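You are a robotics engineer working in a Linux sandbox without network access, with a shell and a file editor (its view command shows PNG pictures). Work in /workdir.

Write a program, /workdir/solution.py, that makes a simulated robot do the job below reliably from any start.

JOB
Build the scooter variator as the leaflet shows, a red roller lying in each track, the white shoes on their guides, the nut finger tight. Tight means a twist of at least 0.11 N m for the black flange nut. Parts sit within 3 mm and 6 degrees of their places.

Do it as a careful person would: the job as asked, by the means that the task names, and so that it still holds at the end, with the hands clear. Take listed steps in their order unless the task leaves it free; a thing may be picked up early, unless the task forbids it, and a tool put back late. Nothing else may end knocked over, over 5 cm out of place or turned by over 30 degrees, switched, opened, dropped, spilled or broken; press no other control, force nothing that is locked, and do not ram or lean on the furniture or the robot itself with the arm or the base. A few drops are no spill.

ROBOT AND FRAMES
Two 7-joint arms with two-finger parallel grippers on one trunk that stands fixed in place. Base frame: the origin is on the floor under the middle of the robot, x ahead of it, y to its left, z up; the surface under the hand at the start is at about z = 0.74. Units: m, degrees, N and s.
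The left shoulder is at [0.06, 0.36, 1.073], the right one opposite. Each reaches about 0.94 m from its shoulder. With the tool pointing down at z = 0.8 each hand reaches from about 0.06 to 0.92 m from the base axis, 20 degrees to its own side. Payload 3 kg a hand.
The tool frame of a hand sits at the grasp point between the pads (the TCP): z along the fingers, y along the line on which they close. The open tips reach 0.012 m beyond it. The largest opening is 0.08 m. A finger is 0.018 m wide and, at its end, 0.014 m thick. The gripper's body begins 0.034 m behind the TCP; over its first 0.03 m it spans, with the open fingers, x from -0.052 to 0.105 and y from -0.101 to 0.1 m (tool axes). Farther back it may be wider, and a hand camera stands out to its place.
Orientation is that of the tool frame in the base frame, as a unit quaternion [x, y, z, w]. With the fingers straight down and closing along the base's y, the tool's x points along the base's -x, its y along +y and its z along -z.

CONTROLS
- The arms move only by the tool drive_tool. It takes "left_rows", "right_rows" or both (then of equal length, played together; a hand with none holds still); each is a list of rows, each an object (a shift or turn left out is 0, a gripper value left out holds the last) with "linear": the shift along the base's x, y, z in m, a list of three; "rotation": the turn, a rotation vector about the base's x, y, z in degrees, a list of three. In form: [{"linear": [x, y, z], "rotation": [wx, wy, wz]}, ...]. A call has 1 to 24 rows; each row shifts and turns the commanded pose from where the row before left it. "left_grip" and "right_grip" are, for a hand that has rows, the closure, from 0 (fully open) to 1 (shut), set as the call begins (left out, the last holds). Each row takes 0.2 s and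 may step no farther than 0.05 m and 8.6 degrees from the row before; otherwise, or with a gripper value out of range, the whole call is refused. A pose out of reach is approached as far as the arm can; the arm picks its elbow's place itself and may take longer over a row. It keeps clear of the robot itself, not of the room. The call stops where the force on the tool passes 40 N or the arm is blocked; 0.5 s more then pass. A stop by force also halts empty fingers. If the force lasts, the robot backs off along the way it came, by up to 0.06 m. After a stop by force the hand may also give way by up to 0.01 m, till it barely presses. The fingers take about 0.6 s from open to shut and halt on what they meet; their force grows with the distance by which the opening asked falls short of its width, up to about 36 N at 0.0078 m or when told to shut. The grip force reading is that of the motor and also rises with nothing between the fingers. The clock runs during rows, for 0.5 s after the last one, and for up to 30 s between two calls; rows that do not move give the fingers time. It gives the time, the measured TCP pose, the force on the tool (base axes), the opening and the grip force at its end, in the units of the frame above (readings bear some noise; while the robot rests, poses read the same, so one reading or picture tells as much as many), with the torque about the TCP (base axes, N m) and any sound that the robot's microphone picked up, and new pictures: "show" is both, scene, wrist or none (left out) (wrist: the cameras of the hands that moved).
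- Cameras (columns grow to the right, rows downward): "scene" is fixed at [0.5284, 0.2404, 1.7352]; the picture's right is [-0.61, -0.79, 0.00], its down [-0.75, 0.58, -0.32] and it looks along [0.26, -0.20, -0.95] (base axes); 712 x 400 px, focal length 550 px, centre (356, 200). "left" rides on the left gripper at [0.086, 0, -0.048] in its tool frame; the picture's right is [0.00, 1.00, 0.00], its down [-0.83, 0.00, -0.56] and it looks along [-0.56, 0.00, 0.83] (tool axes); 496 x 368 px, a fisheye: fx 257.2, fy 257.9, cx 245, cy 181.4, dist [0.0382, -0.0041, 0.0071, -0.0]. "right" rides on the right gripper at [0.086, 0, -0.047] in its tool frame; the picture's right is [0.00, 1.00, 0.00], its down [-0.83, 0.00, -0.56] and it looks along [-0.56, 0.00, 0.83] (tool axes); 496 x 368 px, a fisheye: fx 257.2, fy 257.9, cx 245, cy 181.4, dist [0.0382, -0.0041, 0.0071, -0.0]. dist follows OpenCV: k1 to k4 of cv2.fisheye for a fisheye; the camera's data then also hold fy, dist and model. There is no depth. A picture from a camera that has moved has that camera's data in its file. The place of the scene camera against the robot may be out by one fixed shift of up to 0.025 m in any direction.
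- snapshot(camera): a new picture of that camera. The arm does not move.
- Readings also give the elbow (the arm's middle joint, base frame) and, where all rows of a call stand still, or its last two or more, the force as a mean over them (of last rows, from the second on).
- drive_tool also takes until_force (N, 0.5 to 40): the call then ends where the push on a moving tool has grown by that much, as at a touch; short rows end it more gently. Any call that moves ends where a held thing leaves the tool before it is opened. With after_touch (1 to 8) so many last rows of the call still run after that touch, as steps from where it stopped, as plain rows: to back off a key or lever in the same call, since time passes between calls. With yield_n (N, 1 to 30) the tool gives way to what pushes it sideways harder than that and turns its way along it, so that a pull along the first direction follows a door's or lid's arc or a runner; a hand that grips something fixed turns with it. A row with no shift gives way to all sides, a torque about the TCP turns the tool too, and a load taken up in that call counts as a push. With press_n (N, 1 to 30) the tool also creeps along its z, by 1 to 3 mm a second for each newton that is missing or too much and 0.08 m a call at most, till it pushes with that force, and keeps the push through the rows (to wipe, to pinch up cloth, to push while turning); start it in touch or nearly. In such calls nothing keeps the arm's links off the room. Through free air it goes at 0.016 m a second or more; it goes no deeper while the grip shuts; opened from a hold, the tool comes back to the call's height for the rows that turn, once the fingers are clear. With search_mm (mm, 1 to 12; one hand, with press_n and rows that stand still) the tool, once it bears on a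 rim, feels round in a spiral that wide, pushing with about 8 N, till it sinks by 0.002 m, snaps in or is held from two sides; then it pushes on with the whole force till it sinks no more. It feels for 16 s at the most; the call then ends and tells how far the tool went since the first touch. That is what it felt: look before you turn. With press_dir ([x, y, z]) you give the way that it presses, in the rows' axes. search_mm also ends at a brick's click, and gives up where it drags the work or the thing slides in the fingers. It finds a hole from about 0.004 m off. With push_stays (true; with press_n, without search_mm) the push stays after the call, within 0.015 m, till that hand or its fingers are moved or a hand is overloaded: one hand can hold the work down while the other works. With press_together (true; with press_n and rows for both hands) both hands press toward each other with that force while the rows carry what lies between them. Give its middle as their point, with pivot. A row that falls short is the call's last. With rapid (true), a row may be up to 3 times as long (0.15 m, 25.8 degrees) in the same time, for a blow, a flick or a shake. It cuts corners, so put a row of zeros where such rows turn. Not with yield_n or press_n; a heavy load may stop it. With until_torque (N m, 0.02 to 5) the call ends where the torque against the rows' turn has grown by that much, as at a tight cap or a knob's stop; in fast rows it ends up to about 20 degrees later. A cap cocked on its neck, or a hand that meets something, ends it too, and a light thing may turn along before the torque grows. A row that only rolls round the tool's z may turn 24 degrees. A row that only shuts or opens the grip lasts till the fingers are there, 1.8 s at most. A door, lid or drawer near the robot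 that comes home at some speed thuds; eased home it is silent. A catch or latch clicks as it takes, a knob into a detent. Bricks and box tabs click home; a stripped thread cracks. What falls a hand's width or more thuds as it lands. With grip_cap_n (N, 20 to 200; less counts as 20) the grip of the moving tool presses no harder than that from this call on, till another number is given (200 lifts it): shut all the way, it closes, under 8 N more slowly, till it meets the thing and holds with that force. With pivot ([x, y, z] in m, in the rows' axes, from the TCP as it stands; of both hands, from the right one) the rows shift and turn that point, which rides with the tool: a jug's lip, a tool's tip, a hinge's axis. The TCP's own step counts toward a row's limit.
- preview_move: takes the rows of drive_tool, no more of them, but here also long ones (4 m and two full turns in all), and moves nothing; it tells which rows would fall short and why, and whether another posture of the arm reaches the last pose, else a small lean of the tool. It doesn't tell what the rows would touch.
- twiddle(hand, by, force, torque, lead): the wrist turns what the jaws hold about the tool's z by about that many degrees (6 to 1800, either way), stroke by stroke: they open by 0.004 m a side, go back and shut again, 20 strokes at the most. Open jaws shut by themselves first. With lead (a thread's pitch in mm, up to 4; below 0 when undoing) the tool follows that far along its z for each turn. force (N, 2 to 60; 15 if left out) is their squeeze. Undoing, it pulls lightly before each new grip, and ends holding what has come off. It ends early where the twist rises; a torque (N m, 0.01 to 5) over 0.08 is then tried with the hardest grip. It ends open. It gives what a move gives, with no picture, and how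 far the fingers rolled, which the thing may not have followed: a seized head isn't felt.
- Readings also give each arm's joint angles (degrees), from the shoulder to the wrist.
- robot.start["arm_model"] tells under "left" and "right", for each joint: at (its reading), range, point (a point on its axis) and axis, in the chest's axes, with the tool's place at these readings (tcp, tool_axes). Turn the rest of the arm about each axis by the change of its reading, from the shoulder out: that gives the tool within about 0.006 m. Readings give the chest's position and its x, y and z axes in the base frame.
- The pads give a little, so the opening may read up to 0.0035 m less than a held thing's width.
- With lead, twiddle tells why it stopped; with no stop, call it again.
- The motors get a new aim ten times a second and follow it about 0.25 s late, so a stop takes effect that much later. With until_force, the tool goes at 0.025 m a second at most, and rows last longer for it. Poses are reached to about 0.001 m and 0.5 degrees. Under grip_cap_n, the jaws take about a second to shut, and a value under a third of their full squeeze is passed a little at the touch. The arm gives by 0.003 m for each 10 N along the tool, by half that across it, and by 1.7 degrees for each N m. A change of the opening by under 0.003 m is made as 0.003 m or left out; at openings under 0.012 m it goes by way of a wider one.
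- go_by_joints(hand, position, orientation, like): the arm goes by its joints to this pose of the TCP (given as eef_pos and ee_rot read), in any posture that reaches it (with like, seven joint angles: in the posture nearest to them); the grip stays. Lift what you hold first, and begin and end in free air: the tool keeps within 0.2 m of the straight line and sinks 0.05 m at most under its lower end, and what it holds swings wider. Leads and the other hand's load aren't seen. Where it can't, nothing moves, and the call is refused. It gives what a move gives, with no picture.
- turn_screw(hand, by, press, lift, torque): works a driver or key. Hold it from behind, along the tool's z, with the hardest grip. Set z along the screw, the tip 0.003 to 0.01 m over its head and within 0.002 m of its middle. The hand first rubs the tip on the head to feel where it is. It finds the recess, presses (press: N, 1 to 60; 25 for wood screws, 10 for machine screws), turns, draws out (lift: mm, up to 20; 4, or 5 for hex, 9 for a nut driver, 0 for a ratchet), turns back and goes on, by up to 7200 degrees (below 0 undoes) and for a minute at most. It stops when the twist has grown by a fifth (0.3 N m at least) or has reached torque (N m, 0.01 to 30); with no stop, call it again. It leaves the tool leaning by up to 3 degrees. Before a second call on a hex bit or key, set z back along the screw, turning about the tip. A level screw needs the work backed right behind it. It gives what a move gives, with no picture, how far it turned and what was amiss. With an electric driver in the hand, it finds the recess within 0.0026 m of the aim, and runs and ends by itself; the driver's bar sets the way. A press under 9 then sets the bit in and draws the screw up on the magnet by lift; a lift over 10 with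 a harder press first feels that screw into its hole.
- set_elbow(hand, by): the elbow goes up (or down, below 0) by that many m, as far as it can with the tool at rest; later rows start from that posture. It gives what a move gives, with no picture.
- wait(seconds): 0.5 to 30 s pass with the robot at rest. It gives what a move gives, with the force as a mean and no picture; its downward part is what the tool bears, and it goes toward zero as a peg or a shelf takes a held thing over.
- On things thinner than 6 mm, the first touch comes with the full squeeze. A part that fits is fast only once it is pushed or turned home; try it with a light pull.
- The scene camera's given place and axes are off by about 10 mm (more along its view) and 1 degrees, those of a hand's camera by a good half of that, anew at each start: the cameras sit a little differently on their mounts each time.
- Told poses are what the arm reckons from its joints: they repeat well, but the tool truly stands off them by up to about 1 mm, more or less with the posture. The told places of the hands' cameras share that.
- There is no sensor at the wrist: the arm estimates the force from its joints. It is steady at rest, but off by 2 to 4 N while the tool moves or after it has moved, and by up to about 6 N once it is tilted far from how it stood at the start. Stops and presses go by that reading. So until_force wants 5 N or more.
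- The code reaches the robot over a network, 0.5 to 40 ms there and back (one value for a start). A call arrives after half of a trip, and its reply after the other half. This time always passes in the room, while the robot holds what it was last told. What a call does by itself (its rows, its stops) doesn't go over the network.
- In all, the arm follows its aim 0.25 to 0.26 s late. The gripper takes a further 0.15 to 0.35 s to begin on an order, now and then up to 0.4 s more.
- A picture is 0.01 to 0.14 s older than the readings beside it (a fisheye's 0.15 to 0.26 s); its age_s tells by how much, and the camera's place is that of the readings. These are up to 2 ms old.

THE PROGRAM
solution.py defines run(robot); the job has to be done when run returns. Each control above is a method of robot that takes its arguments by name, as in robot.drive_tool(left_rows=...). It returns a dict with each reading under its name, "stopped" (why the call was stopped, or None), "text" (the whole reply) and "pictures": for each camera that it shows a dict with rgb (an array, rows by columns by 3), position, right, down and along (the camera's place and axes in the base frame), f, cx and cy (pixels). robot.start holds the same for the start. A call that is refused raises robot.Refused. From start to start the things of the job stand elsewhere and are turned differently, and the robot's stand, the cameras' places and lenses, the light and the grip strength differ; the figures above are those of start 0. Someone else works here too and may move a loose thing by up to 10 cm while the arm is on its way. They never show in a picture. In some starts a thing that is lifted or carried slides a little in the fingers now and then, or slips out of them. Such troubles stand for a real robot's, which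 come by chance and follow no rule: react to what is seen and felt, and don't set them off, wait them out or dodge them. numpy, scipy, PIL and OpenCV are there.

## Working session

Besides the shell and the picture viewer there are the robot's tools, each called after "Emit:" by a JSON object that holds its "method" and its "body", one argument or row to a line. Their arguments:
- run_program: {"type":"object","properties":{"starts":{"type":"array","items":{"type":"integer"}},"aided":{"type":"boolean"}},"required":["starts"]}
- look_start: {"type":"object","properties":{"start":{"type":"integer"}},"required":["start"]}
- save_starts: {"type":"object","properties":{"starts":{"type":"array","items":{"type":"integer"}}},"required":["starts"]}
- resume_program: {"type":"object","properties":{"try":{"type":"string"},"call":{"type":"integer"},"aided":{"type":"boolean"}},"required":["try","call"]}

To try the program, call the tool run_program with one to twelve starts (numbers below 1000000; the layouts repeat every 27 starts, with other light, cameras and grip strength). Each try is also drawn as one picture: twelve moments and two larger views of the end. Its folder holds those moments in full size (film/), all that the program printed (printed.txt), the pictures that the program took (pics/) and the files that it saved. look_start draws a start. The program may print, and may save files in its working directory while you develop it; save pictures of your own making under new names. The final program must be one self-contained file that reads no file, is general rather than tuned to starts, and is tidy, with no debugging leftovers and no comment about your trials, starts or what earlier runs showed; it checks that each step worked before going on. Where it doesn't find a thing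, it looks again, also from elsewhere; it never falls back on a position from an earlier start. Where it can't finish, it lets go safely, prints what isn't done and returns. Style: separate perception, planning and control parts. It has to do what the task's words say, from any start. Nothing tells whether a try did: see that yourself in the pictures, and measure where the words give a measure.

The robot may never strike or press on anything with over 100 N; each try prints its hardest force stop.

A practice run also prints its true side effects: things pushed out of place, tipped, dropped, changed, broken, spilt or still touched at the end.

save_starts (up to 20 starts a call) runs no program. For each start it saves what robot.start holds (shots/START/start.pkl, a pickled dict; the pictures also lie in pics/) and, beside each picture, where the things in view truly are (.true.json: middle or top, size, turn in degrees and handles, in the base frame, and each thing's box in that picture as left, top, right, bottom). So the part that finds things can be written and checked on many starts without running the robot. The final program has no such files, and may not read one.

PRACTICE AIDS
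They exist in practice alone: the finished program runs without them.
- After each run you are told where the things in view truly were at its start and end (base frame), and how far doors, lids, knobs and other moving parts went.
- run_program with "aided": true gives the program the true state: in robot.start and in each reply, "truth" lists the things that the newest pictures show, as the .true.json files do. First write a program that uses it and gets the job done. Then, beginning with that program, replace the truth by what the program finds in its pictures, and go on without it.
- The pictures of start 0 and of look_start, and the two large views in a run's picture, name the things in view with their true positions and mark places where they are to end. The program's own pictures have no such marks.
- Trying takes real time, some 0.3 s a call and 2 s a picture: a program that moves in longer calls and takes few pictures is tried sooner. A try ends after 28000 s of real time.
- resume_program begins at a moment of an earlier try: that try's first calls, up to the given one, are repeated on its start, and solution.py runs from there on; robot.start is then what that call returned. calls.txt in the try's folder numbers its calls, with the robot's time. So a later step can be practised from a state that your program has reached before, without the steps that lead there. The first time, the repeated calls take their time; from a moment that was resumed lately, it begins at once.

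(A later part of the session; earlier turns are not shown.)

View /workdir/runs/085_start203/film.png

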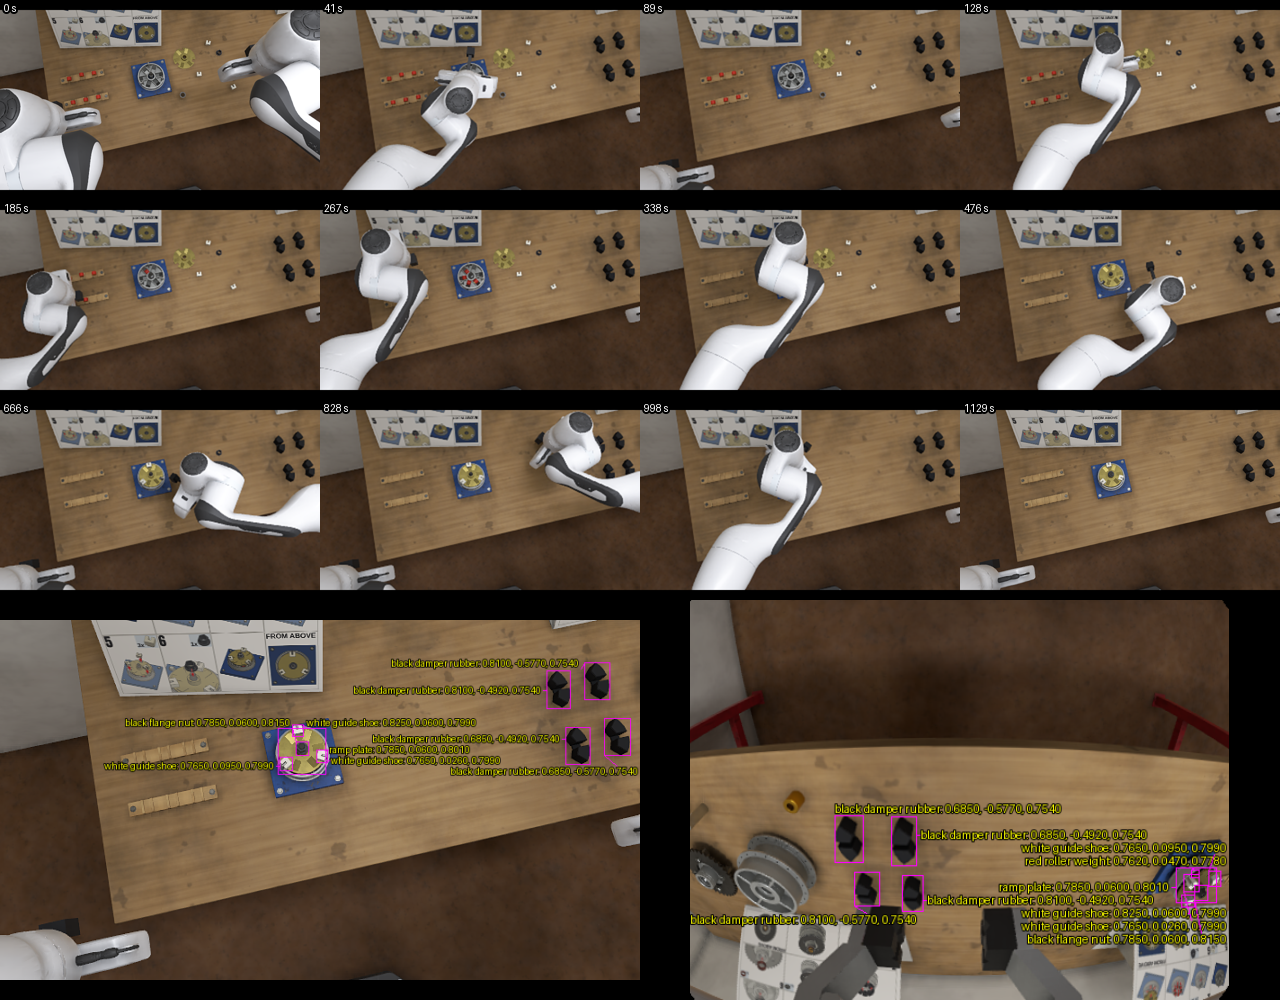

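```bash
cd /workdir && cp solution.py final_v19.py && ls runs/085_start203 runs/085_start203/film && ls runs/085_start203/pics | tail -5 && cat runs/085_start203/printed.txt; sed -n 420,800p solution.py
```

```text
runs/085_start203:
calls.txt
film
film.png
pics
printed.txt
solution.py

runs/085_start203/film:
00_0s.png
01_41s.png
02_89s.png
03_128s.png
04_185s.png
05_267s.png
06_338s.png
07_476s.png
08_666s.png
09_828s.png
10_998s.png
11_1129s.png
522_left.png
531_left.json
531_left.png
533_left.json
533_left.png
Setback: the shoe slipped out of the fingers.
Setback: the nut sits badly in the fingers.
The variator is built and its nut is tight.
        self.told = pose(np.array(data["position"]) * 1000, Rotation.from_matrix(axes).as_matrix())
        self._field = None
        self._near = np.ones(self.rgb.shape[:2], np.uint8)

    def _stretch(self, angle):
        return 1 + sum(k * angle ** (2 * i + 2) for i, k in enumerate(self.dist))

    def project(self, points):
        """Pixels of points given in the camera frame."""
        if self.dist is None:
            scale = 1 / np.maximum(points[..., 2], 1e-6)
        else:
            radius = np.hypot(points[..., 0], points[..., 1]) + 1e-9
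            angle = np.arctan2(radius, points[..., 2])
            scale = angle * self._stretch(np.minimum(angle, 1.4)) / radius
        return points[..., :2] * scale[..., None] * self.focal + self.centre

    def rays(self, pixels):
        """Directions, in the camera frame, of pixels."""
        flat = (np.asarray(pixels, float) - self.centre) / self.focal
        radius = np.linalg.norm(flat, axis=-1, keepdims=True) + 1e-9
        angle = np.arctan(radius)
        if self.dist is not None:
            for _ in range(8):
                angle = radius / self._stretch(angle)
        return np.concatenate([flat / radius * np.sin(angle), np.cos(angle)], -1)

    def inside(self, pixels, margin=5):
        return np.all((pixels > margin) & (pixels < np.array(self.rgb.shape[1::-1]) - 1 - margin), -1)

    def from_above(self, camera, centre, half, step):
        """The picture laid onto the level plane through centre, and each cell's place."""
        ticks = np.arange(-half, half + step, step)
        places = np.stack([*np.meshgrid(centre[0] + ticks, centre[1] + ticks, indexing="ij"),
                           np.full((len(ticks),) * 2, centre[2])], -1)
        pixels = self.project(apply(invert(camera), places)).astype(np.float32)
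        return cv2.remap(self.image, pixels[..., 0], pixels[..., 1], cv2.INTER_LINEAR), places

    def edge_field(self):
        """Per pixel, the edge direction as a doubled angle; length 1 on a clear edge, 0 off it."""
        if self._field is None:
            image = cv2.GaussianBlur(np.sqrt(self.image + 6) * 20, (0, 0), 0.6)
            gx, gy = (cv2.Sobel(image, cv2.CV_32F, *order, scale=1 / 8) for order in ((1, 0), (0, 1)))
            xx, yy, xy = (cv2.GaussianBlur(a.mean(-1), (0, 0), 0.6) for a in (gx * gx, gy * gy, gx * gy))
            floor = 4 + 2 * np.median(xx + yy)
            self._field = np.stack([xx - yy, 2 * xy], -1) / (xx + yy + floor)[..., None]
        return self._field

    def nearest_edges(self, pixels, normals, reach):
        """Offset along each normal to the likeliest edge within reach, and how far to trust it."""
        steps = np.arange(-reach - 1.5, reach + 1.51, 0.5)
        across = normals[:, ::-1] * [-1, 1]
        profile = 0
        for side in (-1, 0, 1):
            grid = ((pixels + side * across)[:, None] + steps[:, None] * normals[:, None]).astype(np.float32)
            profile += cv2.remap(self.image, grid[..., 0], grid[..., 1], cv2.INTER_CUBIC,
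                                 borderMode=cv2.BORDER_REPLICATE) / 3
        slope = np.sqrt(((profile[:, 2:] - profile[:, :-2]) ** 2).mean(-1))
        slope *= cv2.remap(self._near, grid[:, 1:-1, 0], grid[:, 1:-1, 1], cv2.INTER_NEAREST)
        before, here, after, steps = slope[:, :-2], slope[:, 1:-1], slope[:, 2:], steps[2:-2]
        merit = ((here >= before) & (here > after)) * np.sqrt(here) * np.exp(-0.5 * (steps / (0.6 * reach)) ** 2)
        best = np.arange(len(pixels)), merit.argmax(1)
        bend = np.minimum(before[best] - 2 * here[best] + after[best], -1e-6)
        trust = (merit[best] > 0) * np.clip((here[best] - 2) / 6, 0, 1)
        return (trust > 0) * (steps[best[1]] + 0.25 * (before[best] - after[best]) / bend), trust


class Shot(Picture):
    """A hand camera's picture, with the hand's pose and opening, the camera's place on the hand
    and the colour in which it shows the bench."""

    def __init__(self, data, hand, opening, mount=None, wood=None):
        super().__init__(data)
        self.hand, self.opening, self.wood = hand, opening, wood
        self.mount = invert(hand) @ self.told if mount is None else mount
        self.blockers = [(finger_shape(opening), hand)]
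        self._red = None

    @property
    def camera(self):
        return self.hand @ self.mount

    def among(self, bodies):
        """The same shot, known to have these posed shapes in view besides the fingers."""
        shot = copy.copy(self)
        shot.blockers, shot._red = self.blockers[:1] + bodies, None
        return shot

    def within(self, mask):
        """The same shot, with its edges counting only in and next to a mask."""
        shot = self.among(self.blockers[1:])
        shot._near = cv2.dilate(mask.astype(np.uint8), np.ones((7, 7)))
        shot._field = self.edge_field() * shot._near[..., None]
        return shot

    def for_kind(self, kind):
        """The shot as it shows this kind of part best: for a red one, blind to grey and to wood."""
        if kind.tint != "red":
            return self
        if self._red is None:
            self._red = copy.copy(self)
            self._red.image = np.clip(self.image @ np.float32([[1.6] * 3, [-3.0] * 3, [1.4] * 3]) + 70, 0, 400)
            self._red._field = None
        return self._red

    def pixels(self, points):
        return self.project(apply(invert(self.camera), points))

    def sharpness(self, point):
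        """Pixels to the mm at a point."""
        return self.focal[0] / np.linalg.norm(point - self.camera[:3, 3])

    def on_plane(self, pixels, origin, normal=UP):
        eye, rays = self.camera[:3, 3], self.rays(pixels) @ self.camera[:3, :3].T
        return eye + rays * (((origin - eye) @ normal) / (rays @ normal))[..., None]

    def sees(self, points, own=None):
        """Which of these points lie in the picture with nothing known, but their own shape, in front of them."""
        clear = self.inside(self.pixels(points))
        for shape, frame in self.blockers:
            if shape is not own:
                back = invert(frame)
                clear &= ~shape.hides(apply(back, points), apply(back, self.camera[:3, 3]))
        return clear

    def trace(self, shape, local):
        """The visible edge points of a shape posed in the camera frame, their pixels and normals."""
        eye = invert(local)[:3, 3]
        points, tangents = shape.edges(eye, (self.camera @ local)[2, :3])
        keep = ~shape.hides(points, eye)
        if shape.boxes or shape.tubes:
            keep &= self.sees(apply(self.camera @ local, points), shape)
        points, tangents = points[keep], tangents[keep]
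        pixels = self.project(apply(local, points))
        along = self.project(apply(local, points + tangents)) - pixels
        return points, pixels, along[:, ::-1] * [-1, 1] / (np.linalg.norm(along, axis=1, keepdims=True) + 1e-9)

    def match(self, shape, frame, span=0):
        """How well the shape's edges agree with the picture (0 to 1), at the best shift within
        span pixels, and that shift; None if too little of the shape is in view."""
        _, pixels, normals = self.trace(shape, invert(self.camera) @ frame)
        if len(pixels) < 0.2 * len(shape.points):
            return None, np.zeros(2)
        field = cv2.copyMakeBorder(self.edge_field(), span, span, span, span, cv2.BORDER_CONSTANT)
        columns, rows = np.rint(np.clip(pixels, 0, np.array(self.rgb.shape[1::-1]) - 1)).astype(int).T
        windows = sliding_window_view(field, (2 * span + 1, 2 * span + 1), axis=(0, 1))[rows, columns]
        doubled = np.c_[normals[:, 0] ** 2 - normals[:, 1] ** 2, 2 * normals[:, 0] * normals[:, 1]]
        scores = np.tensordot(doubled.astype(np.float32), windows, 2) / len(pixels)
        row, column = np.unravel_index(scores.argmax(), scores.shape)
        return float(scores.max()), np.array([column - span, row - span], float)


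def align(sights, sigma, reaches, start=None):
    """Least-squares fit of shapes to the edges in pictures.

    sights holds (shot, shape, place), where place(x) is the shape's pose in the camera frame.
    x is drawn toward 0 by its prior spread sigma; reaches are the search widths, in pixels."""
    sigma = np.asarray(sigma, float)
    u = np.zeros(len(sigma)) if start is None else start / sigma
    for reach in reaches:
        slopes, misses, trusts = [np.zeros((0, len(u)))], [np.zeros(0)], [np.zeros(0)]
        for shot, shape, place in sights:
            points, pixels, normals = shot.trace(shape, place(u * sigma))
            if len(points) == 0:
                continue
            offsets, trust = shot.nearest_edges(pixels, normals, reach)
            moved = [shot.project(apply(place((u + step) * sigma), points)) for step in 1e-3 * np.eye(len(u))]
            slopes.append(((np.array(moved) - pixels) * normals).sum(-1).T * 1e3)
            misses.append(offsets)
            trusts.append(trust)
        slope, miss, trust = np.vstack(slopes), np.concatenate(misses), np.concatenate(trusts)
        step = np.zeros(len(u))
        for k in range(12):
            weight = trust / (1 + ((slope @ step - miss) / max(0.6, 0.5 * reach * 0.8 ** k)) ** 2) ** 2
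            step = np.linalg.solve(slope.T @ (slope * weight[:, None]) + np.eye(len(u)), slope.T @ (weight * miss) - u)
        u = u + step
    return u * sigma


def refine(shots, shape, frame, axes, sigma, reaches=(3, 2, 1.5)):
    """The pose of a shape fitted to the shots; sigma is its freedom along and about the given axes."""
    local = invert(axes) @ frame
    sights = [(shot, shape, lambda x, view=invert(shot.camera) @ axes: view @ nudged(np.eye(4), x) @ local)
              for shot in shots]
    return axes @ nudged(np.eye(4), align(sights, sigma, reaches)) @ local


def scan(shot, shape, frames, span, anchor=(0, 0, 0), normal=UP):
    """Each pose slid within its plane to where it suits the shot best: (score, pose), best first."""
    found = []
    for frame in frames:
        score, shift = shot.match(shape, frame, span)
        if score is not None:
            point = apply(frame, anchor)
            found.append((score, shifted(frame, shot.on_plane(shot.pixels(point) + shift, point, normal) - point)))
    return sorted(found, key=lambda item: -item[0])


# ======================================================================================
# Perception: the fixture and the calibration of the hand cameras
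# ======================================================================================


def is_blue(image):
    red, green, blue = np.moveaxis(image, -1, 0)
    return (blue > 1.45 * red + 6) & (blue > 1.1 * green)


def find_base(picture, camera, centre, half):
    """Rough pose of the blue base, found as a square of its size; None if there is none."""
    step = 2.0
    image, places = picture.from_above(camera, centre + BASE_TOP * UP, half, step)
    count, labels, stats, _ = cv2.connectedComponentsWithStats(
        cv2.morphologyEx(is_blue(image).astype(np.uint8), cv2.MORPH_CLOSE, np.ones((3, 3))))
    for label in sorted(range(1, count), key=lambda k: -stats[k, cv2.CC_STAT_AREA])[:4]:
        middle, sides, yaw = cv2.minAreaRect(places[labels == label][:, :2].astype(np.float32))
        if max(abs(side - 2 * BASE_HALF) for side in sides) < 22:
            return pose((*middle, centre[2]), spin(wrap(yaw, 90)))
    return None


def mount_from_pads(shots):
    """The camera's place on the hand, as far as the fingers in its pictures tell it."""
    pads = [(shot, pad_shape(shot.opening)) for shot in shots]

    def score(mount, span):
        return np.mean([shot.match(shape, shot.camera @ invert(mount), span)[0] for shot, shape in pads])

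    def slid(mount, shot, shape):
        tip, (_, shift) = apply(invert(mount), (8, 0, 4)), shot.match(shape, shot.camera @ invert(mount), 50)
        return mount @ pose(tip - shot.rays(shot.project(tip) + shift) * np.linalg.norm(tip))

    def fitted(mount):
        sights = [(shot, shape, lambda x: invert(nudged(mount, x))) for shot, shape in pads]
        return nudged(mount, align(sights, [4, 4, 4, 0.5, 0.5, 0.5], (6, 4, 3, 2, 1.5)))

    guesses = [slid(shots[0].mount @ pose((0, 0, depth)), *pad) for depth in range(-28, 29, 2) for pad in pads]
    return max(map(fitted, sorted(guesses, key=lambda mount: score(mount, 3))[-6:]), key=lambda mount: score(mount, 0))


def calibrate(shots, fixture):
    """From shots of the bare fixture: the camera's place on the hand, the poses of the base and
    of the pulley, and how well they fit.

    Each shot may stand a little off the pose that the arm reports for it."""
    mount = mount_from_pads(shots)
    for shot in shots:
        shot.mount = mount
    for span in (80, 25):
        seen = [frame for shot in shots for _, frame in scan(shot, BASE, [fixture], span, (0, 0, 25))]
        fixture = pose(np.median([frame[:3, 3] for frame in seen], 0), fixture[:3, :3])
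    sigma = [3, 3, 3, 1, 1, 1] + [4, 4, 3, 0.15, 0.15, 3] + [0.25, 0.25, 0.25, 0.06, 0.06, 0.06] * len(shots)

    def fit(frames, reaches, start=None):
        sights = [(shot, pad_shape(shot.opening), lambda x: invert(nudged(mount, x))) for shot in shots]
        for (k, shot), (shape, frame) in itertools.product(enumerate(shots), frames):
            sights.append((shot, shape, lambda x, k=k, hand=shot.hand, frame=frame:
                           invert(nudged(hand, x[12 + 6 * k:]) @ nudged(mount, x)) @ nudged(fixture, x[6:]) @ frame))
        return align(sights, sigma, reaches, start)

    x = fit([(BASE, np.eye(4))], (7, 5, 3, 2))
    for shot in shots:
        shot.mount = nudged(mount, x)
    turns = [pose(rotation=spin(yaw)) for yaw in range(-60, 60, 2)]
    on_base = max(turns, key=lambda t: sum(shot.match(PULLEY, nudged(fixture, x[6:]) @ t, 1)[0] or 0 for shot in shots))
    pulley = nudged(fixture, x[6:]) @ on_base
    pulley = refine(shots, PULLEY, pulley, pulley, [FIXED] * 5 + [2])
    on_base = pose(rotation=spin(bearing((invert(nudged(fixture, x[6:])) @ pulley)[:3, 0])))
    x = fit([(BASE, np.eye(4)), (PULLEY, on_base)], (2, 1.5), x)
    mount, base = nudged(mount, x), nudged(fixture, x[6:])
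    for shot in shots:
        shot.mount = mount
    score = np.mean([shot.match(PULLEY, base @ on_base, 2)[0] or 0 for shot in shots])
    return mount, base, base @ on_base, score


# ======================================================================================
# Perception: loose parts
# ======================================================================================

FAIR_MATCH, SEAT_MATCH, SURE_MATCH, CLEAR_MATCH, PLAIN_MATCH, CERTAIN = 0.42, 0.5, 0.55, 0.62, 0.72, 1.0
TINTS = ("none", "hand", "wood", "blue", "gold", "red", "grey")
LEANING = -1


def chroma(image):
    """Logarithms of red and of blue over green, which hardly change with the light."""
    logs = np.log(cv2.GaussianBlur(image, (0, 0), 0.8) + 8)
    return logs[..., [0, 2]] - logs[..., [1]]


def wood_chroma(shots, fixture):
    """The bench's colour as this camera shows it, taken from a ring round the fixture."""
    ring = apply(fixture, [radius * heading(yaw) for radius in (105, 115, 125) for yaw in range(0, 360, 4)])
    samples = []
    for shot in shots:
        columns, rows = np.rint(shot.pixels(ring[shot.sees(ring)])).astype(int).T
        samples.append(chroma(shot.image)[rows, columns])
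    samples = np.vstack(samples)
    return np.median(samples[samples[:, 0] - samples[:, 1] > 0.25], 0)


@functools.lru_cache(maxsize=4)
def tints(shot):
    """Masks of the colour classes in a shot."""
    red, blue = np.moveaxis(chroma(shot.image) - shot.wood, -1, 0)
    return {"red": red > 0.3, "gold": (red + 0.3 * blue < -0.08) & (blue < 0.03) | (blue < -0.22) & (red < 0.15),
            "grey": (blue > 0.16) & (red < 0.02) & (red > -0.5) & ~is_blue(shot.image),
            "wood": (np.abs(red + 0.3 * blue) < 0.06) & (np.abs(blue) < 0.15)}


def silhouette(shot, points, grow=0):
    """Mask of the convex outline of these points."""
    mask = np.zeros(shot.rgb.shape[:2], np.uint8)
    hull = cv2.convexHull(np.rint(np.clip(shot.pixels(points), -2000, 2000)).astype(np.int32))
    cv2.fillConvexPoly(mask, hull, 1)
    if grow:
        cv2.polylines(mask, [hull], True, 1, 2 * grow)
    return mask > 0


def solids(bodies):
    """(corner points, colour class) of all that makes up these posed shapes, lowest first."""
    found = [(apply(frame, points), tint) for shape, frame in bodies for points, tint in shape.solids]
    return sorted(found, key=lambda solid: (solid[1] == "hand", solid[0][:, 2].max()))


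@functools.lru_cache(maxsize=4)
def foreseen(shot):
    """For each colour class, the mask of where known things show it."""
    labels = np.zeros(shot.rgb.shape[:2], int)
    for points, tint in solids(shot.blockers):
        if shot.inside(shot.pixels(points), -40).any():
            labels[silhouette(shot, points, 2)] = TINTS.index(tint)
    return {tint: labels == k for k, tint in enumerate(TINTS)}


def opened(mask, width):
    """The mask without what is narrower than this."""
    return cv2.morphologyEx(mask.astype(np.uint8), cv2.MORPH_OPEN, np.ones((width, width))) > 0


def changes(shot, before, distance=160):
    """Mask of where a shot differs from an earlier one from about the same place, in more than its shading."""
    new, old = (np.log(cv2.GaussianBlur(picture.image, (0, 0), 0.8) + 15) for picture in (shot, before))
    rays = shot.rays(np.indices(new.shape[1::-1]).T)
    source = before.pixels(apply(shot.camera, distance * rays)).astype(np.float32)
    old = cv2.remap(old, source[..., 0], source[..., 1], cv2.INTER_LINEAR, borderMode=cv2.BORDER_REPLICATE)
    shading = cv2.medianBlur(np.clip(128 + 100 * (new - old).mean(-1), 0, 255).astype(np.uint8), 121)
    new -= (shading[..., None] - 128.0) / 100
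    beyond = np.maximum(new - cv2.dilate(old, np.ones((3, 3))), cv2.erode(old, np.ones((3, 3))) - new).max(-1)
    return opened(~opened(beyond <= 0.12, 5), 4)


def patches(mask):
    """(middle pixel, mask) of each patch in a mask, largest first."""
    count, labels, stats, centres = cv2.connectedComponentsWithStats(opened(mask, 2).astype(np.uint8))
    for label in sorted(range(1, count), key=lambda label: -stats[label, cv2.CC_STAT_AREA]):
        if stats[label, cv2.CC_STAT_AREA] >= 15:
            yield centres[label], labels == label


def triangulate(shots, pixel, mask, heights):
    """The point at a pixel of the first shot, at the height at which the second shows a patch of a mask there."""
    places = np.array([shots[0].on_plane(pixel, height * UP) for height in heights])
    misses = [np.linalg.norm(shots[1].pixels(places) - middle, axis=1) / patch.sum() ** 0.5
              for middle, patch in patches(mask)]
    return places[np.min(misses + [np.full(len(places), 1.0)], 0).argmin()]


class Part:
    """A part at rest: its pose, which of its kind's rests that is (or LEANING), and how well it was seen.
    A stray is one that has fallen on or against the fixture."""

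    def __init__(self, kind, frame, rest=0, score=CERTAIN, stray=False):
        self.kind, self.pose, self.rest, self.score, self.stray = kind, frame, rest, score, stray

    @property
    def middle(self):
        return apply(self.pose, self.kind.middle)
```

```bash
cd /workdir && sed -n 800,1210p solution.py
```

```text
    @property
    def points(self):
        return apply(self.pose, self.kind.shape.points)

    @property
    def anchor(self):
        """The point at which its colour shows. A standing sleeve mirrors the bench but for its top."""
        return self.middle + (21 * UP if self.kind is SLEEVE and self.rest == 0 else 0)


def showing(shot, part):
    """(rows, columns) of pixels in which a part would show, and what share of it that is."""
    rows, columns = np.nonzero(silhouette(shot, part.points))
    rows, columns = rows[::1 + len(rows) // 600], columns[::1 + len(rows) // 600]
    toward = (shot.camera[:3, 3] - part.middle) / np.linalg.norm(shot.camera[:3, 3] - part.middle)
    front = part.middle + 0.6 * np.max((part.points - part.middle) @ toward) * toward
    seen = shot.sees(shot.on_plane(np.c_[columns, rows], front, toward), part.kind.shape)
    return (rows[seen], columns[seen]), seen.sum() / max(len(seen), 40)


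def colour_fits(shot, part):
    """Whether the picture has the part's colour where it would show. From close by the black nut may gleam."""
    masks, (pixels, share) = tints(shot), showing(shot, part)
    if share < 0.5:
        return False
    around = masks["wood"] & ~silhouette(shot, part.points) & foreseen(shot)["none"]
    close = around & silhouette(shot, part.points, 12)
    if around.any():
        red, _, blue = (shot.image[pixels] / np.median(shot.image[close if close.sum() > 30 else around], 0)).T
        if part.kind is SHOE and np.percentile(blue, 90) < 1.7:
            return False
        gleam = 1.2 if shot.sharpness(part.middle) > 1.2 else 1.0
        if part.kind is NUT and np.any(np.percentile(red, (15, 85)) / gleam > (0.6, 1.15)):
            return False
    if part.kind is PLATE:
        return np.mean(~masks["wood"][pixels]) > 0.6 and np.mean(masks["gold"][pixels]) > 0.2
    return np.mean(masks[part.kind.tint][pixels]) > (0.08 if part.kind is SLEEVE else 0.3)


def stands_free(shot, part):
    """Whether bare wood shows round the part, so that it is no piece of something unknown and larger."""
    ring = silhouette(shot, part.points, 6) & ~silhouette(shot, part.points, 2) & foreseen(shot)["none"]
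    return np.sum(tints(shot)["wood"] & ring) >= 0.55 * ring.sum() - 10


def agreement(shots, shape, frame, span=0):
    return np.mean([shot.match(shape, frame, span)[0] or 0.0 for shot in shots])


def best_match(shots, shape, frames, span=0):
    return max(frames, key=lambda frame: agreement(shots, shape, frame, span))


def best_turn(shots, frame, yaws):
    """The plate's pose, turned by the one of these angles that suits its notches and its ramps best."""
    return max((frame @ pose(rotation=spin(yaw)) for yaw in yaws),
               key=lambda turned: agreement(shots, PLATE.shape, turned) + agreement(shots, RAMPS, turned) / 2)


def settle(shots, part):
    """The part refitted to the shots, as it lies: free to slide and turn on its level, or to lean."""
    shots, shape, frame = [shot.for_kind(part.kind) for shot in shots], part.kind.shape, part.pose
    if part.rest != LEANING:
        freedom = [4, 4, 0.2, FIXED, FIXED, 6 if part.kind.rests[part.rest][1] else FIXED]
    elif len(shots) == 1:
        freedom = [4, 4, 1, 6, 6, 6]
    else:
        freedom, ray = [4, 4, 4, 6, 6, 6], shots[-1].camera[:3, 3] - part.middle
        frame = best_match(shots[:1], shape, [shifted(frame, step * ray / ray[2]) for step in range(-14, 15, 2)], 1)
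    for reaches in ((16, 12, 8), (6, 4)) if part.kind is PLATE and part.rest == LEANING else ():
        frame = refine(shots, shape, frame, pose(apply(frame, part.kind.middle)), freedom, reaches)
        frame = best_turn(shots, frame, range(0, 120, 2))
    frame = refine(shots, shape, frame, pose(apply(frame, part.kind.middle)), freedom)
    return Part(part.kind, frame, part.rest, agreement(shots, shape, frame, int(len(shots) > 2)))


def attitudes(kind, rest):
    """Poses of a part that lies this way on a level through the origin, or leans with its middle there."""
    if rest == LEANING:
        angles, step, skip = (range(4, 75, 10), 15, 14) if kind is PLATE else ((12, 24, 38), 60, 2)
        leans = [pose(rotation=turn(angle * heading(yaw))) for angle in angles for yaw in range(0, 360, step)]
        level = [frame for k in range(len(kind.rests)) for frame in attitudes(kind, k)[::skip]]
        frames = [lean @ frame for frame in level for lean in leans]
        return [shifted(frame, -apply(frame, kind.middle)) for frame in frames]
    frame, symmetry = kind.rests[rest]
    return [pose(rotation=spin(yaw)) @ frame for yaw in np.arange(0, symmetry or 1, min(12, 200 / kind.radius))]


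def readings(shots, pixel, kind, rest, level):
    """The parts of this kind, lying this way on a level, that would explain the last shot round a pixel."""
    shot, guesses = shots[-1], []
    for frame in attitudes(kind, rest):
        anchor = Part(kind, frame, rest).anchor
        guesses.append(shifted(frame, shot.on_plane(pixel, anchor + level * UP) - anchor))
    span = int(shot.sharpness(guesses[0][:3, 3]) * (20 if kind is PLATE or kind is SLEEVE and rest else 11)) + 2
    frames = [frame for score, frame in scan(shot.for_kind(kind), kind.shape, guesses, span, kind.middle)
              if score > (0.1 if rest == LEANING else 0.25)]
    if len(shots) > 2:
        frames = sorted(frames[:40], key=lambda frame: -agreement(shots, kind.shape, frame, 4))
    for frame in frames[:8 if rest == LEANING else 3]:
        part = settle(shots, Part(kind, frame, rest))
        if part.score > FAIR_MATCH and colour_fits(shot, part):
            part.score -= 0.15 * (kind.tint == "grey" and not stands_free(shot, part))
            yield part


def in_hand(shot, kind, expected, lifted):
    """The pose of a held part in the tool frame, and how well it fits.

    One picture hardly tells depth. Before the part is lifted its height is known, which tells how far
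    it sits toward the camera; afterwards, what changes is put down to sliding along the fingers."""
    shots = [shot.for_kind(kind)]
    axes, start = shot.hand @ pose((0, 0, 7)), shot.hand @ expected
    score = functools.partial(agreement, shots, kind.shape)
    fresh, steady = [0.8, 0.25, 0.1, 0.3, 0.5, 0.7], [0.15, 0.25, 0.15, 0.3, 0.3, 0.7]
    sliding = [0.3, 0.25, 2, 0.4, 3, 0.7]

    def best_of(slides, freedom):
        tried = [axes @ pose((x, 0, z), turn((0, swivel, 0))) @ invert(axes) @ start for x, z, swivel in slides]
        fits = [refine(shots, kind.shape, frame, axes, freedom) for frame in sorted(tried, key=score)[-3:]]
        return max(fits, key=lambda frame: score(frame) - 0.01 * np.linalg.norm(frame[:3, 3] - start[:3, 3]))

    if not lifted:
        best = best_of(lattice(np.arange(-3, 3.1, 0.5), [0], [0]), fresh)
    else:
        best = refine(shots, kind.shape, start, axes, steady)
        if score(best) < PLAIN_MATCH:
            slid = best_of(lattice((-2, 0, 2), np.arange(-4, 10.1, 0.5), range(-24, 25, 4)), sliding)
            best = slid if score(slid) > score(best) + 0.1 else best
    if kind is PLATE:
        best = refine(shots, kind.shape, best_turn(shots, best, range(-15, 16)), axes, steady)
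    return invert(shot.hand) @ best, score(best)


def on_shaft(shots, fixture):
    """The nut as far as it has come down the shaft. It takes a slanting shot to tell that."""
    tried = [fixture @ pose((0, 0, z), spin(yaw)) for z in np.arange(67, SHAFT_TOP + 2) for yaw in range(0, 60, 6)]
    frame = best_match(shots, NUT.shape, tried, 1)
    frame = refine(shots, NUT.shape, frame, frame, [0.2, 0.2, 1.5, FIXED, FIXED, 5])
    return Part(NUT, frame, score=min(agreement([shot], NUT.shape, frame) for shot in shots))


def red_overlap(shot, part):
    """How well the red in a shot fills a roller's outline without spilling over it; None if it is hidden.
    Its dim mirror image in the track is no spill."""
    pixels, share = showing(shot, part)
    if share <= 0.6:
        return None
    red, outline = tints(shot)["red"], silhouette(shot, part.points, 2)
    bright = shot.image[..., 0] > 0.6 * np.median(shot.image[pixels][:, 0])
    spill = red & bright & silhouette(shot, part.points, 9) & ~outline & ~foreseen(shot)["red"]
    return np.mean(red[pixels]) - 4 * spill.sum() / outline.sum()


def hub_is_filled(shot, sleeve):
    """Whether a shot from above shows the sleeve's bright top, where an empty hub has a dark gap."""
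    def brightness(radius, z):
        ring = apply(sleeve.pose, [radius * heading(yaw) + z * UP for yaw in range(0, 360, 5)])
        columns, rows = np.rint(shot.pixels(ring)).astype(int).T
        return np.median(shot.image[rows, columns].mean(-1))

    return brightness(10, 20.6) > 0.7 * brightness(15, 12.1)


def on_seat(shots, kind, frame):
    """The part that should be at this pose, or has stuck on its way there, refitted to the shots;
    the first is the steepest. A roller that lies askew on its track can look right from one side."""
    if kind is not ROLLER:
        frame = best_match(shots, kind.shape, [shifted(frame, rise * UP) for rise in range(-1, 13)])
    if kind is PLATE:
        frame = best_turn(shots, frame, range(-6, 7))
    axes, freedom = pose(apply(frame, kind.middle)), [0.6, 0.6, 0.6, 0.7, 0.7, 2]
    part = Part(kind, refine([shot.for_kind(kind) for shot in shots], kind.shape, frame, axes, freedom))
    scores = [red_overlap(shot, part) if kind is ROLLER else shot.match(kind.shape, part.pose)[0] for shot in shots]
    part.score = (min if kind is ROLLER else np.mean)([score for score in scores if score is not None] or [0.0])
    part.score *= kind is not SLEEVE or hub_is_filled(shots[0], part)
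    return part


def rack_under(shot, pixel, level):
    """The pose of the rack on which the roller at this pixel lies, or None."""
    spot = shot.on_plane(pixel, (level + RACK_TOP + 9) * UP) - (RACK_TOP + 9) * UP
    tried = [pose(spot + along * heading(yaw), spin(yaw)) for yaw in range(0, 180, 3) for along in range(-60, 61, 15)]
    fits = [refine([shot], RACK, frame, frame, [3, 3, FIXED, FIXED, FIXED, 2])
            for _, frame in scan(shot, RACK, tried, int(11 * shot.sharpness(spot)), RACK_TOP * UP)[:4]]
    fits = [frame for frame in fits if agreement([shot], RACK, frame) > 0.3]
    return best_match([shot], RACK, fits) if fits else None


# ======================================================================================
# Perception: the bench
# ======================================================================================


class Bench:
    """What is known of the bench: the fixture, the racks, the bare wood, the loose parts and the filled
    seats. upset holds the kinds of which a part may have fallen or been knocked."""

    STEP, HALF, LEAN = 2.0, 540.0, 1.9

    def __init__(self, fixture, base):
        self.fixture, self.base, self.level = fixture, base, fixture[2, 3]
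        self.shape = fixture_shape(bearing((invert(fixture) @ base)[:3, 0]))
        self.racks, self.parts, self.seated, self.upset = [], [], [], set()
        ticks = np.arange(-self.HALF, self.HALF + self.STEP, self.STEP)
        self.cells = fixture[:3, 3] + np.stack(np.meshgrid(ticks, ticks, [0], indexing="ij"), -1)[:, :, 0]
        self.seen, self.wood = np.zeros((2, len(ticks), len(ticks)), bool)

    def cell(self, points):
        index = np.rint((np.asarray(points)[..., :2] - self.cells[0, 0, :2]) / self.STEP).astype(int)
        return tuple(np.moveaxis(np.clip(index, 0, len(self.cells) - 1), -1, 0))

    def distances(self, point):
        return np.hypot(self.cells[:, :1, 0] - point[0], self.cells[:1, :, 1] - point[1])

    def spread(self, values, by):
        """Per cell, the largest of the values within this distance."""
        size, form = 2 * round(by / self.STEP) + 1, cv2.MORPH_ELLIPSE if by < 16 else cv2.MORPH_RECT
        return cv2.dilate(values, cv2.getStructuringElement(form, (size, size)))

    def is_on_fixture(self, point, margin=0):
        return np.abs(apply(invert(self.base), point)[:2]).max() < BASE_HALF + margin

    def may_lie_there(self, part):
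        """Whether a part is beside the fixture, or may have fallen onto its base."""
        on_base = part.middle[2] < self.level + BASE_TOP + 25 and gap(part.middle, self.fixture[:3, 3]) > 50
        return not self.is_on_fixture(part.middle) or on_base and part.kind in self.upset and part.score > SEAT_MATCH

    def hides(self, points, eye):
        """Which of these points the fixture hides from an eye."""
        return self.shape.hides(apply(invert(self.fixture), points), apply(invert(self.fixture), eye))

    def of_kind(self, kind):
        return [part for part in self.parts if part.kind is kind]

    def loose_kinds(self, tint):
        """The kinds of this colour of which not all parts are seated."""
        seated = [seat.kind for seat in self.seated]
        return [kind for kind in KINDS if kind.tint == tint and seated.count(kind) < kind.count]

    def bodies(self):
        """(shape, pose) of all that stays in its place."""
        return ([(self.shape, self.fixture)] + [(RACK, frame) for frame in self.racks]
                + [(seat.kind.shape, self.fixture @ seat.pose) for seat in self.seated])

    def relief(self, bodies):
        """Per cell, the height of these posed shapes over the bench."""
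        heights = np.zeros(self.wood.shape, np.float32)
        for points, _ in solids(bodies):
            corners = np.rint(16 * (points[:, 1::-1] - self.cells[0, 0, 1::-1]) / self.STEP).astype(np.int32)
            cv2.fillConvexPoly(heights, cv2.convexHull(corners), points[:, 2].max() - self.level, shift=4)
        return heights

    def top(self):
        """The cells of the bench top: those within the outline of all the wood seen."""
        mask = np.zeros(self.wood.shape, np.uint8)
        if self.wood.any():
            cv2.fillConvexPoly(mask, cv2.convexHull(cv2.findNonZero(self.wood.astype(np.uint8))), 1)
        return mask > 0

    def inland(self, radius):
        """Per cell, how far it lies within the bare wood; a hole that a part of this radius explains counts as wood."""
        def distance_from(mask):
            return cv2.distanceTransform((~mask).astype(np.uint8), cv2.DIST_L2, 5) * self.STEP

        beyond = distance_from(self.wood | (self.relief(self.bodies()) > 0)) > radius + 16
        beyond[[0, -1]] = beyond[:, [0, -1]] = True
        return np.maximum(distance_from(beyond) - radius - 16, 0)

    def under(self, part):
        """The cells that a part hides, or may hide in a slanting view."""
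        return self.top() & (self.distances(part.middle) < part.kind.radius + 20)

    def heights(self, without=None):
        """Per cell, the height over the bench of the known things, and that of the unknown ones.
        Whatever stands behind the bare wood is taken for a leaflet that leans back."""
        loose = [(part.kind.shape, part.pose) for part in self.parts if part is not without]
        known = self.relief(self.bodies() + loose)
        explained = (self.spread(known, 20) > 0) | (without is not None and self.under(without))
        foreign = opened(self.seen & self.top() & ~self.wood & ~explained, 11)
        back = np.where(self.wood | (known > 0), self.cells[..., 0], -np.inf).max(0)
        back = np.where(back > self.fixture[0, 3] + BASE_HALF, back, np.inf)
        back = sliding_window_view(np.pad(back, 2, "edge"), 5).min(-1)
        behind = self.cells[..., 0] - back
        return known, np.where(behind > 0, 8 + self.LEAN * behind, 35.0 * foreign).astype(np.float32)

    def take(self, part):
        """Notes that a part has been lifted off. If it leant, something may lie where it was."""
        self.parts.remove(part)
        self.wood |= self.under(part) & (self.cells[..., 0] < part.middle[0] + part.kind.radius)
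        if part.rest == LEANING:
            self.wood &= self.distances(part.middle) > part.kind.radius

    def add(self, part):
        """Notes a part, unless one that was seen better stands in its place."""
        rivals = [other for other in self.parts
                  if gap(other.middle, part.middle) < 0.6 * (other.kind.radius + part.kind.radius)]
        if all(part.score >= other.score for other in rivals):
            self.parts = [other for other in self.parts if other not in rivals] + [part]

    def supports(self, shot, pixel, height):
        """The levels on which something can lie that shows at this pixel, at a height over its support."""
        relief = self.relief(self.bodies())
        return [self.level + top for top in (0, RACK_TOP, BASE_TOP, WALL_TOP, RIM_TOP, PLATE_TOP) if np.any(
            abs(relief[self.distances(shot.on_plane(pixel, (self.level + top + height) * UP)) < 8] - top) < 0.5)]

    def identify(self, shots, pixel, kinds, middles=()):
        """The part that best explains the last shot round a pixel, and agrees with the others; or None.
        Unless its kind has been upset, a part counts as tipped over only where that fits far better.
        For a stray, which may well lean, middles are the heights at which its middle is to be tried."""
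        found, floor = [(FAIR_MATCH, None)], self.level + self.relief(self.bodies())

        def consider(kind, rest, doubt):
            height = Part(kind, attitudes(kind, max(rest, 0))[0], rest).anchor[2]
            levels = self.supports(shots[-1], pixel, height)
            for level in levels if rest != LEANING else middles or [level + min(height, 12) + 3 for level in levels]:
                found.extend((part.score - doubt + 0.02 * (level > self.level), part)
                             for part in readings(shots, pixel, kind, rest, level)
                             if np.mean(part.points[:, 2] < floor[self.cell(part.points)] - 3) < 0.12)

        def best():
            return max(found, key=lambda item: item[0])

        for kind in kinds:
            consider(kind, 0, 0)
        for kind in kinds:
            for rest in range(1, len(kind.rests)) if best()[0] < PLAIN_MATCH or kind in self.upset else ():
                consider(kind, rest, 0.02 if kind in self.upset else 0.2)
        is_close = shots[-1].sharpness(shots[-1].on_plane(pixel, self.level * UP)) > 1
        for kind in kinds:
            if middles or best()[0] < CLEAR_MATCH and kind in self.upset and is_close:
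                consider(kind, LEANING, 0.06 if middles else 0.12)
        return best()[1]

    def find_racks(self, shot):
        for pixel, _ in patches(tints(shot)["red"]):
            place = shot.on_plane(pixel, (self.level + RACK_TOP + 9) * UP)
            cell = self.cell(place)
            if shot.sharpness(place) > 0.6 and self.inland(20)[cell] > 10 and not self.relief(self.bodies())[cell]:
                self.racks += [frame for frame in [rack_under(shot, pixel, self.level)] if frame is not None]

    def map_wood(self, shot):
        pixels = shot.pixels(self.cells)
        rays = self.cells - shot.camera[:3, 3]
        fresh = shot.inside(pixels, 3) & (-rays[..., 2] > 0.4 * np.linalg.norm(rays, axis=-1))
        columns, rows = np.rint(pixels[fresh]).astype(int).T
        bare, free = np.zeros_like(fresh), foreseen(shot)["none"] | foreseen(shot)["wood"]
        bare[fresh] = (tints(shot)["wood"] & free)[rows, columns]
        fresh[fresh] = free[rows, columns]
        _, labels, stats, _ = cv2.connectedComponentsWithStats(opened(bare, 6).astype(np.uint8))
        self.wood |= (labels > 0) & (stats[labels, cv2.CC_STAT_AREA] > (90 / self.STEP) ** 2)
        self.seen |= fresh

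    def observe(self, shot):
        """Takes in a shot: maps the wood, forgets the parts that are gone and looks for new ones."""
        self.map_wood(shot)
        hidden = foreseen(shot)["hand"].copy()
        for part in sorted(self.parts, key=lambda part: np.linalg.norm(part.middle - shot.camera[:3, 3])):
            outline = silhouette(shot, part.points)
            in_view = showing(shot, part)[1] > 0.9 and (outline & hidden).sum() < 0.1 * outline.sum()
            if in_view and shot.sharpness(part.middle) > 0.6 and not (part.stray or colour_fits(shot, part)):
                self.parts.remove(part)
            elif part.score > CLEAR_MATCH:
                hidden |= silhouette(shot, part.points, 3)
        for tint in ("gold", "red", "grey"):
            kinds, left = self.loose_kinds(tint), tints(shot)[tint] & (foreseen(shot)["none"] | foreseen(shot)["wood"])
            if self.upset.intersection(kinds):
                left |= opened(tints(shot)[tint] & (left | foreseen(shot)["blue"]), 6)
            hidden |= self._search(shot, left & ~hidden, kinds)

    def compare(self, shots, earlier, kind):
        """Notes the strays of this kind that have come since the earlier shots.
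        The first shot is from above, the second from the side."""
        self.parts = [part for part in self.parts if not part.stray]
        known = self.parts + [Part(kind, self.fixture @ seat.pose) for seat in self.seated if seat.kind is kind]
        shots, masks = [shot.among(self.bodies()) for shot in shots], []
        for shot, before in zip(shots, earlier):
            explained = [foreseen(shot)["hand"], foreseen(shot)["none"] & tints(shot)["wood"]]
            explained += [silhouette(shot, part.points, 3) for part in known]
            suspect = changes(shot, before) if kind.tint == "grey" else tints(shot)[kind.tint]
            masks.append(suspect & ~np.any(explained, 0))
        for pixel, patch in patches(masks[0]):
            place = triangulate(shots, pixel, masks[1], self.level + np.arange(4, 100))
            area = patch.sum() / shots[0].sharpness(place) ** 2
            if self.is_on_fixture(place, kind.radius) and area > 0.3 * kind.radius ** 2:
                masked = [shot.within(mask) for shot, mask in zip(shots, masks)]
                part = self.identify(masked[::-1], pixel, [kind], [place[2] - 4, place[2] + 4])
                if part is not None:
                    part.stray = True
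                    self.add(part)

    def _search(self, shot, left, kinds):
        """Notes the parts that the patches of a mask belong to; returns the mask of these parts."""
        taken, inland = np.zeros_like(left), self.inland(max([kind.radius for kind in kinds] + [0]))
        for pixel, patch in patches(left):
            place = shot.on_plane(pixel, (self.level + 10) * UP)
            area = np.sum(patch & ~taken) / shot.sharpness(place) ** 2
            likely = [kind for kind in kinds if 0.3 < area / kind.radius ** 2 < 10]
            if not likely or shot.sharpness(place) < 0.6 or inland[self.cell(place)] == 0:
                continue
            part = self.identify([shot], pixel, likely)
            if part and inland[self.cell(part.middle)] > 5 and self.may_lie_there(part):
                self.add(part)
                taken |= silhouette(shot, part.points, 3)
                if np.sum(patch & taken) >= 15:
                    taken |= self._search(shot, patch & ~taken, kinds)
        return taken

# ======================================================================================
# Planning: reach, clearance, grasps and ways
```

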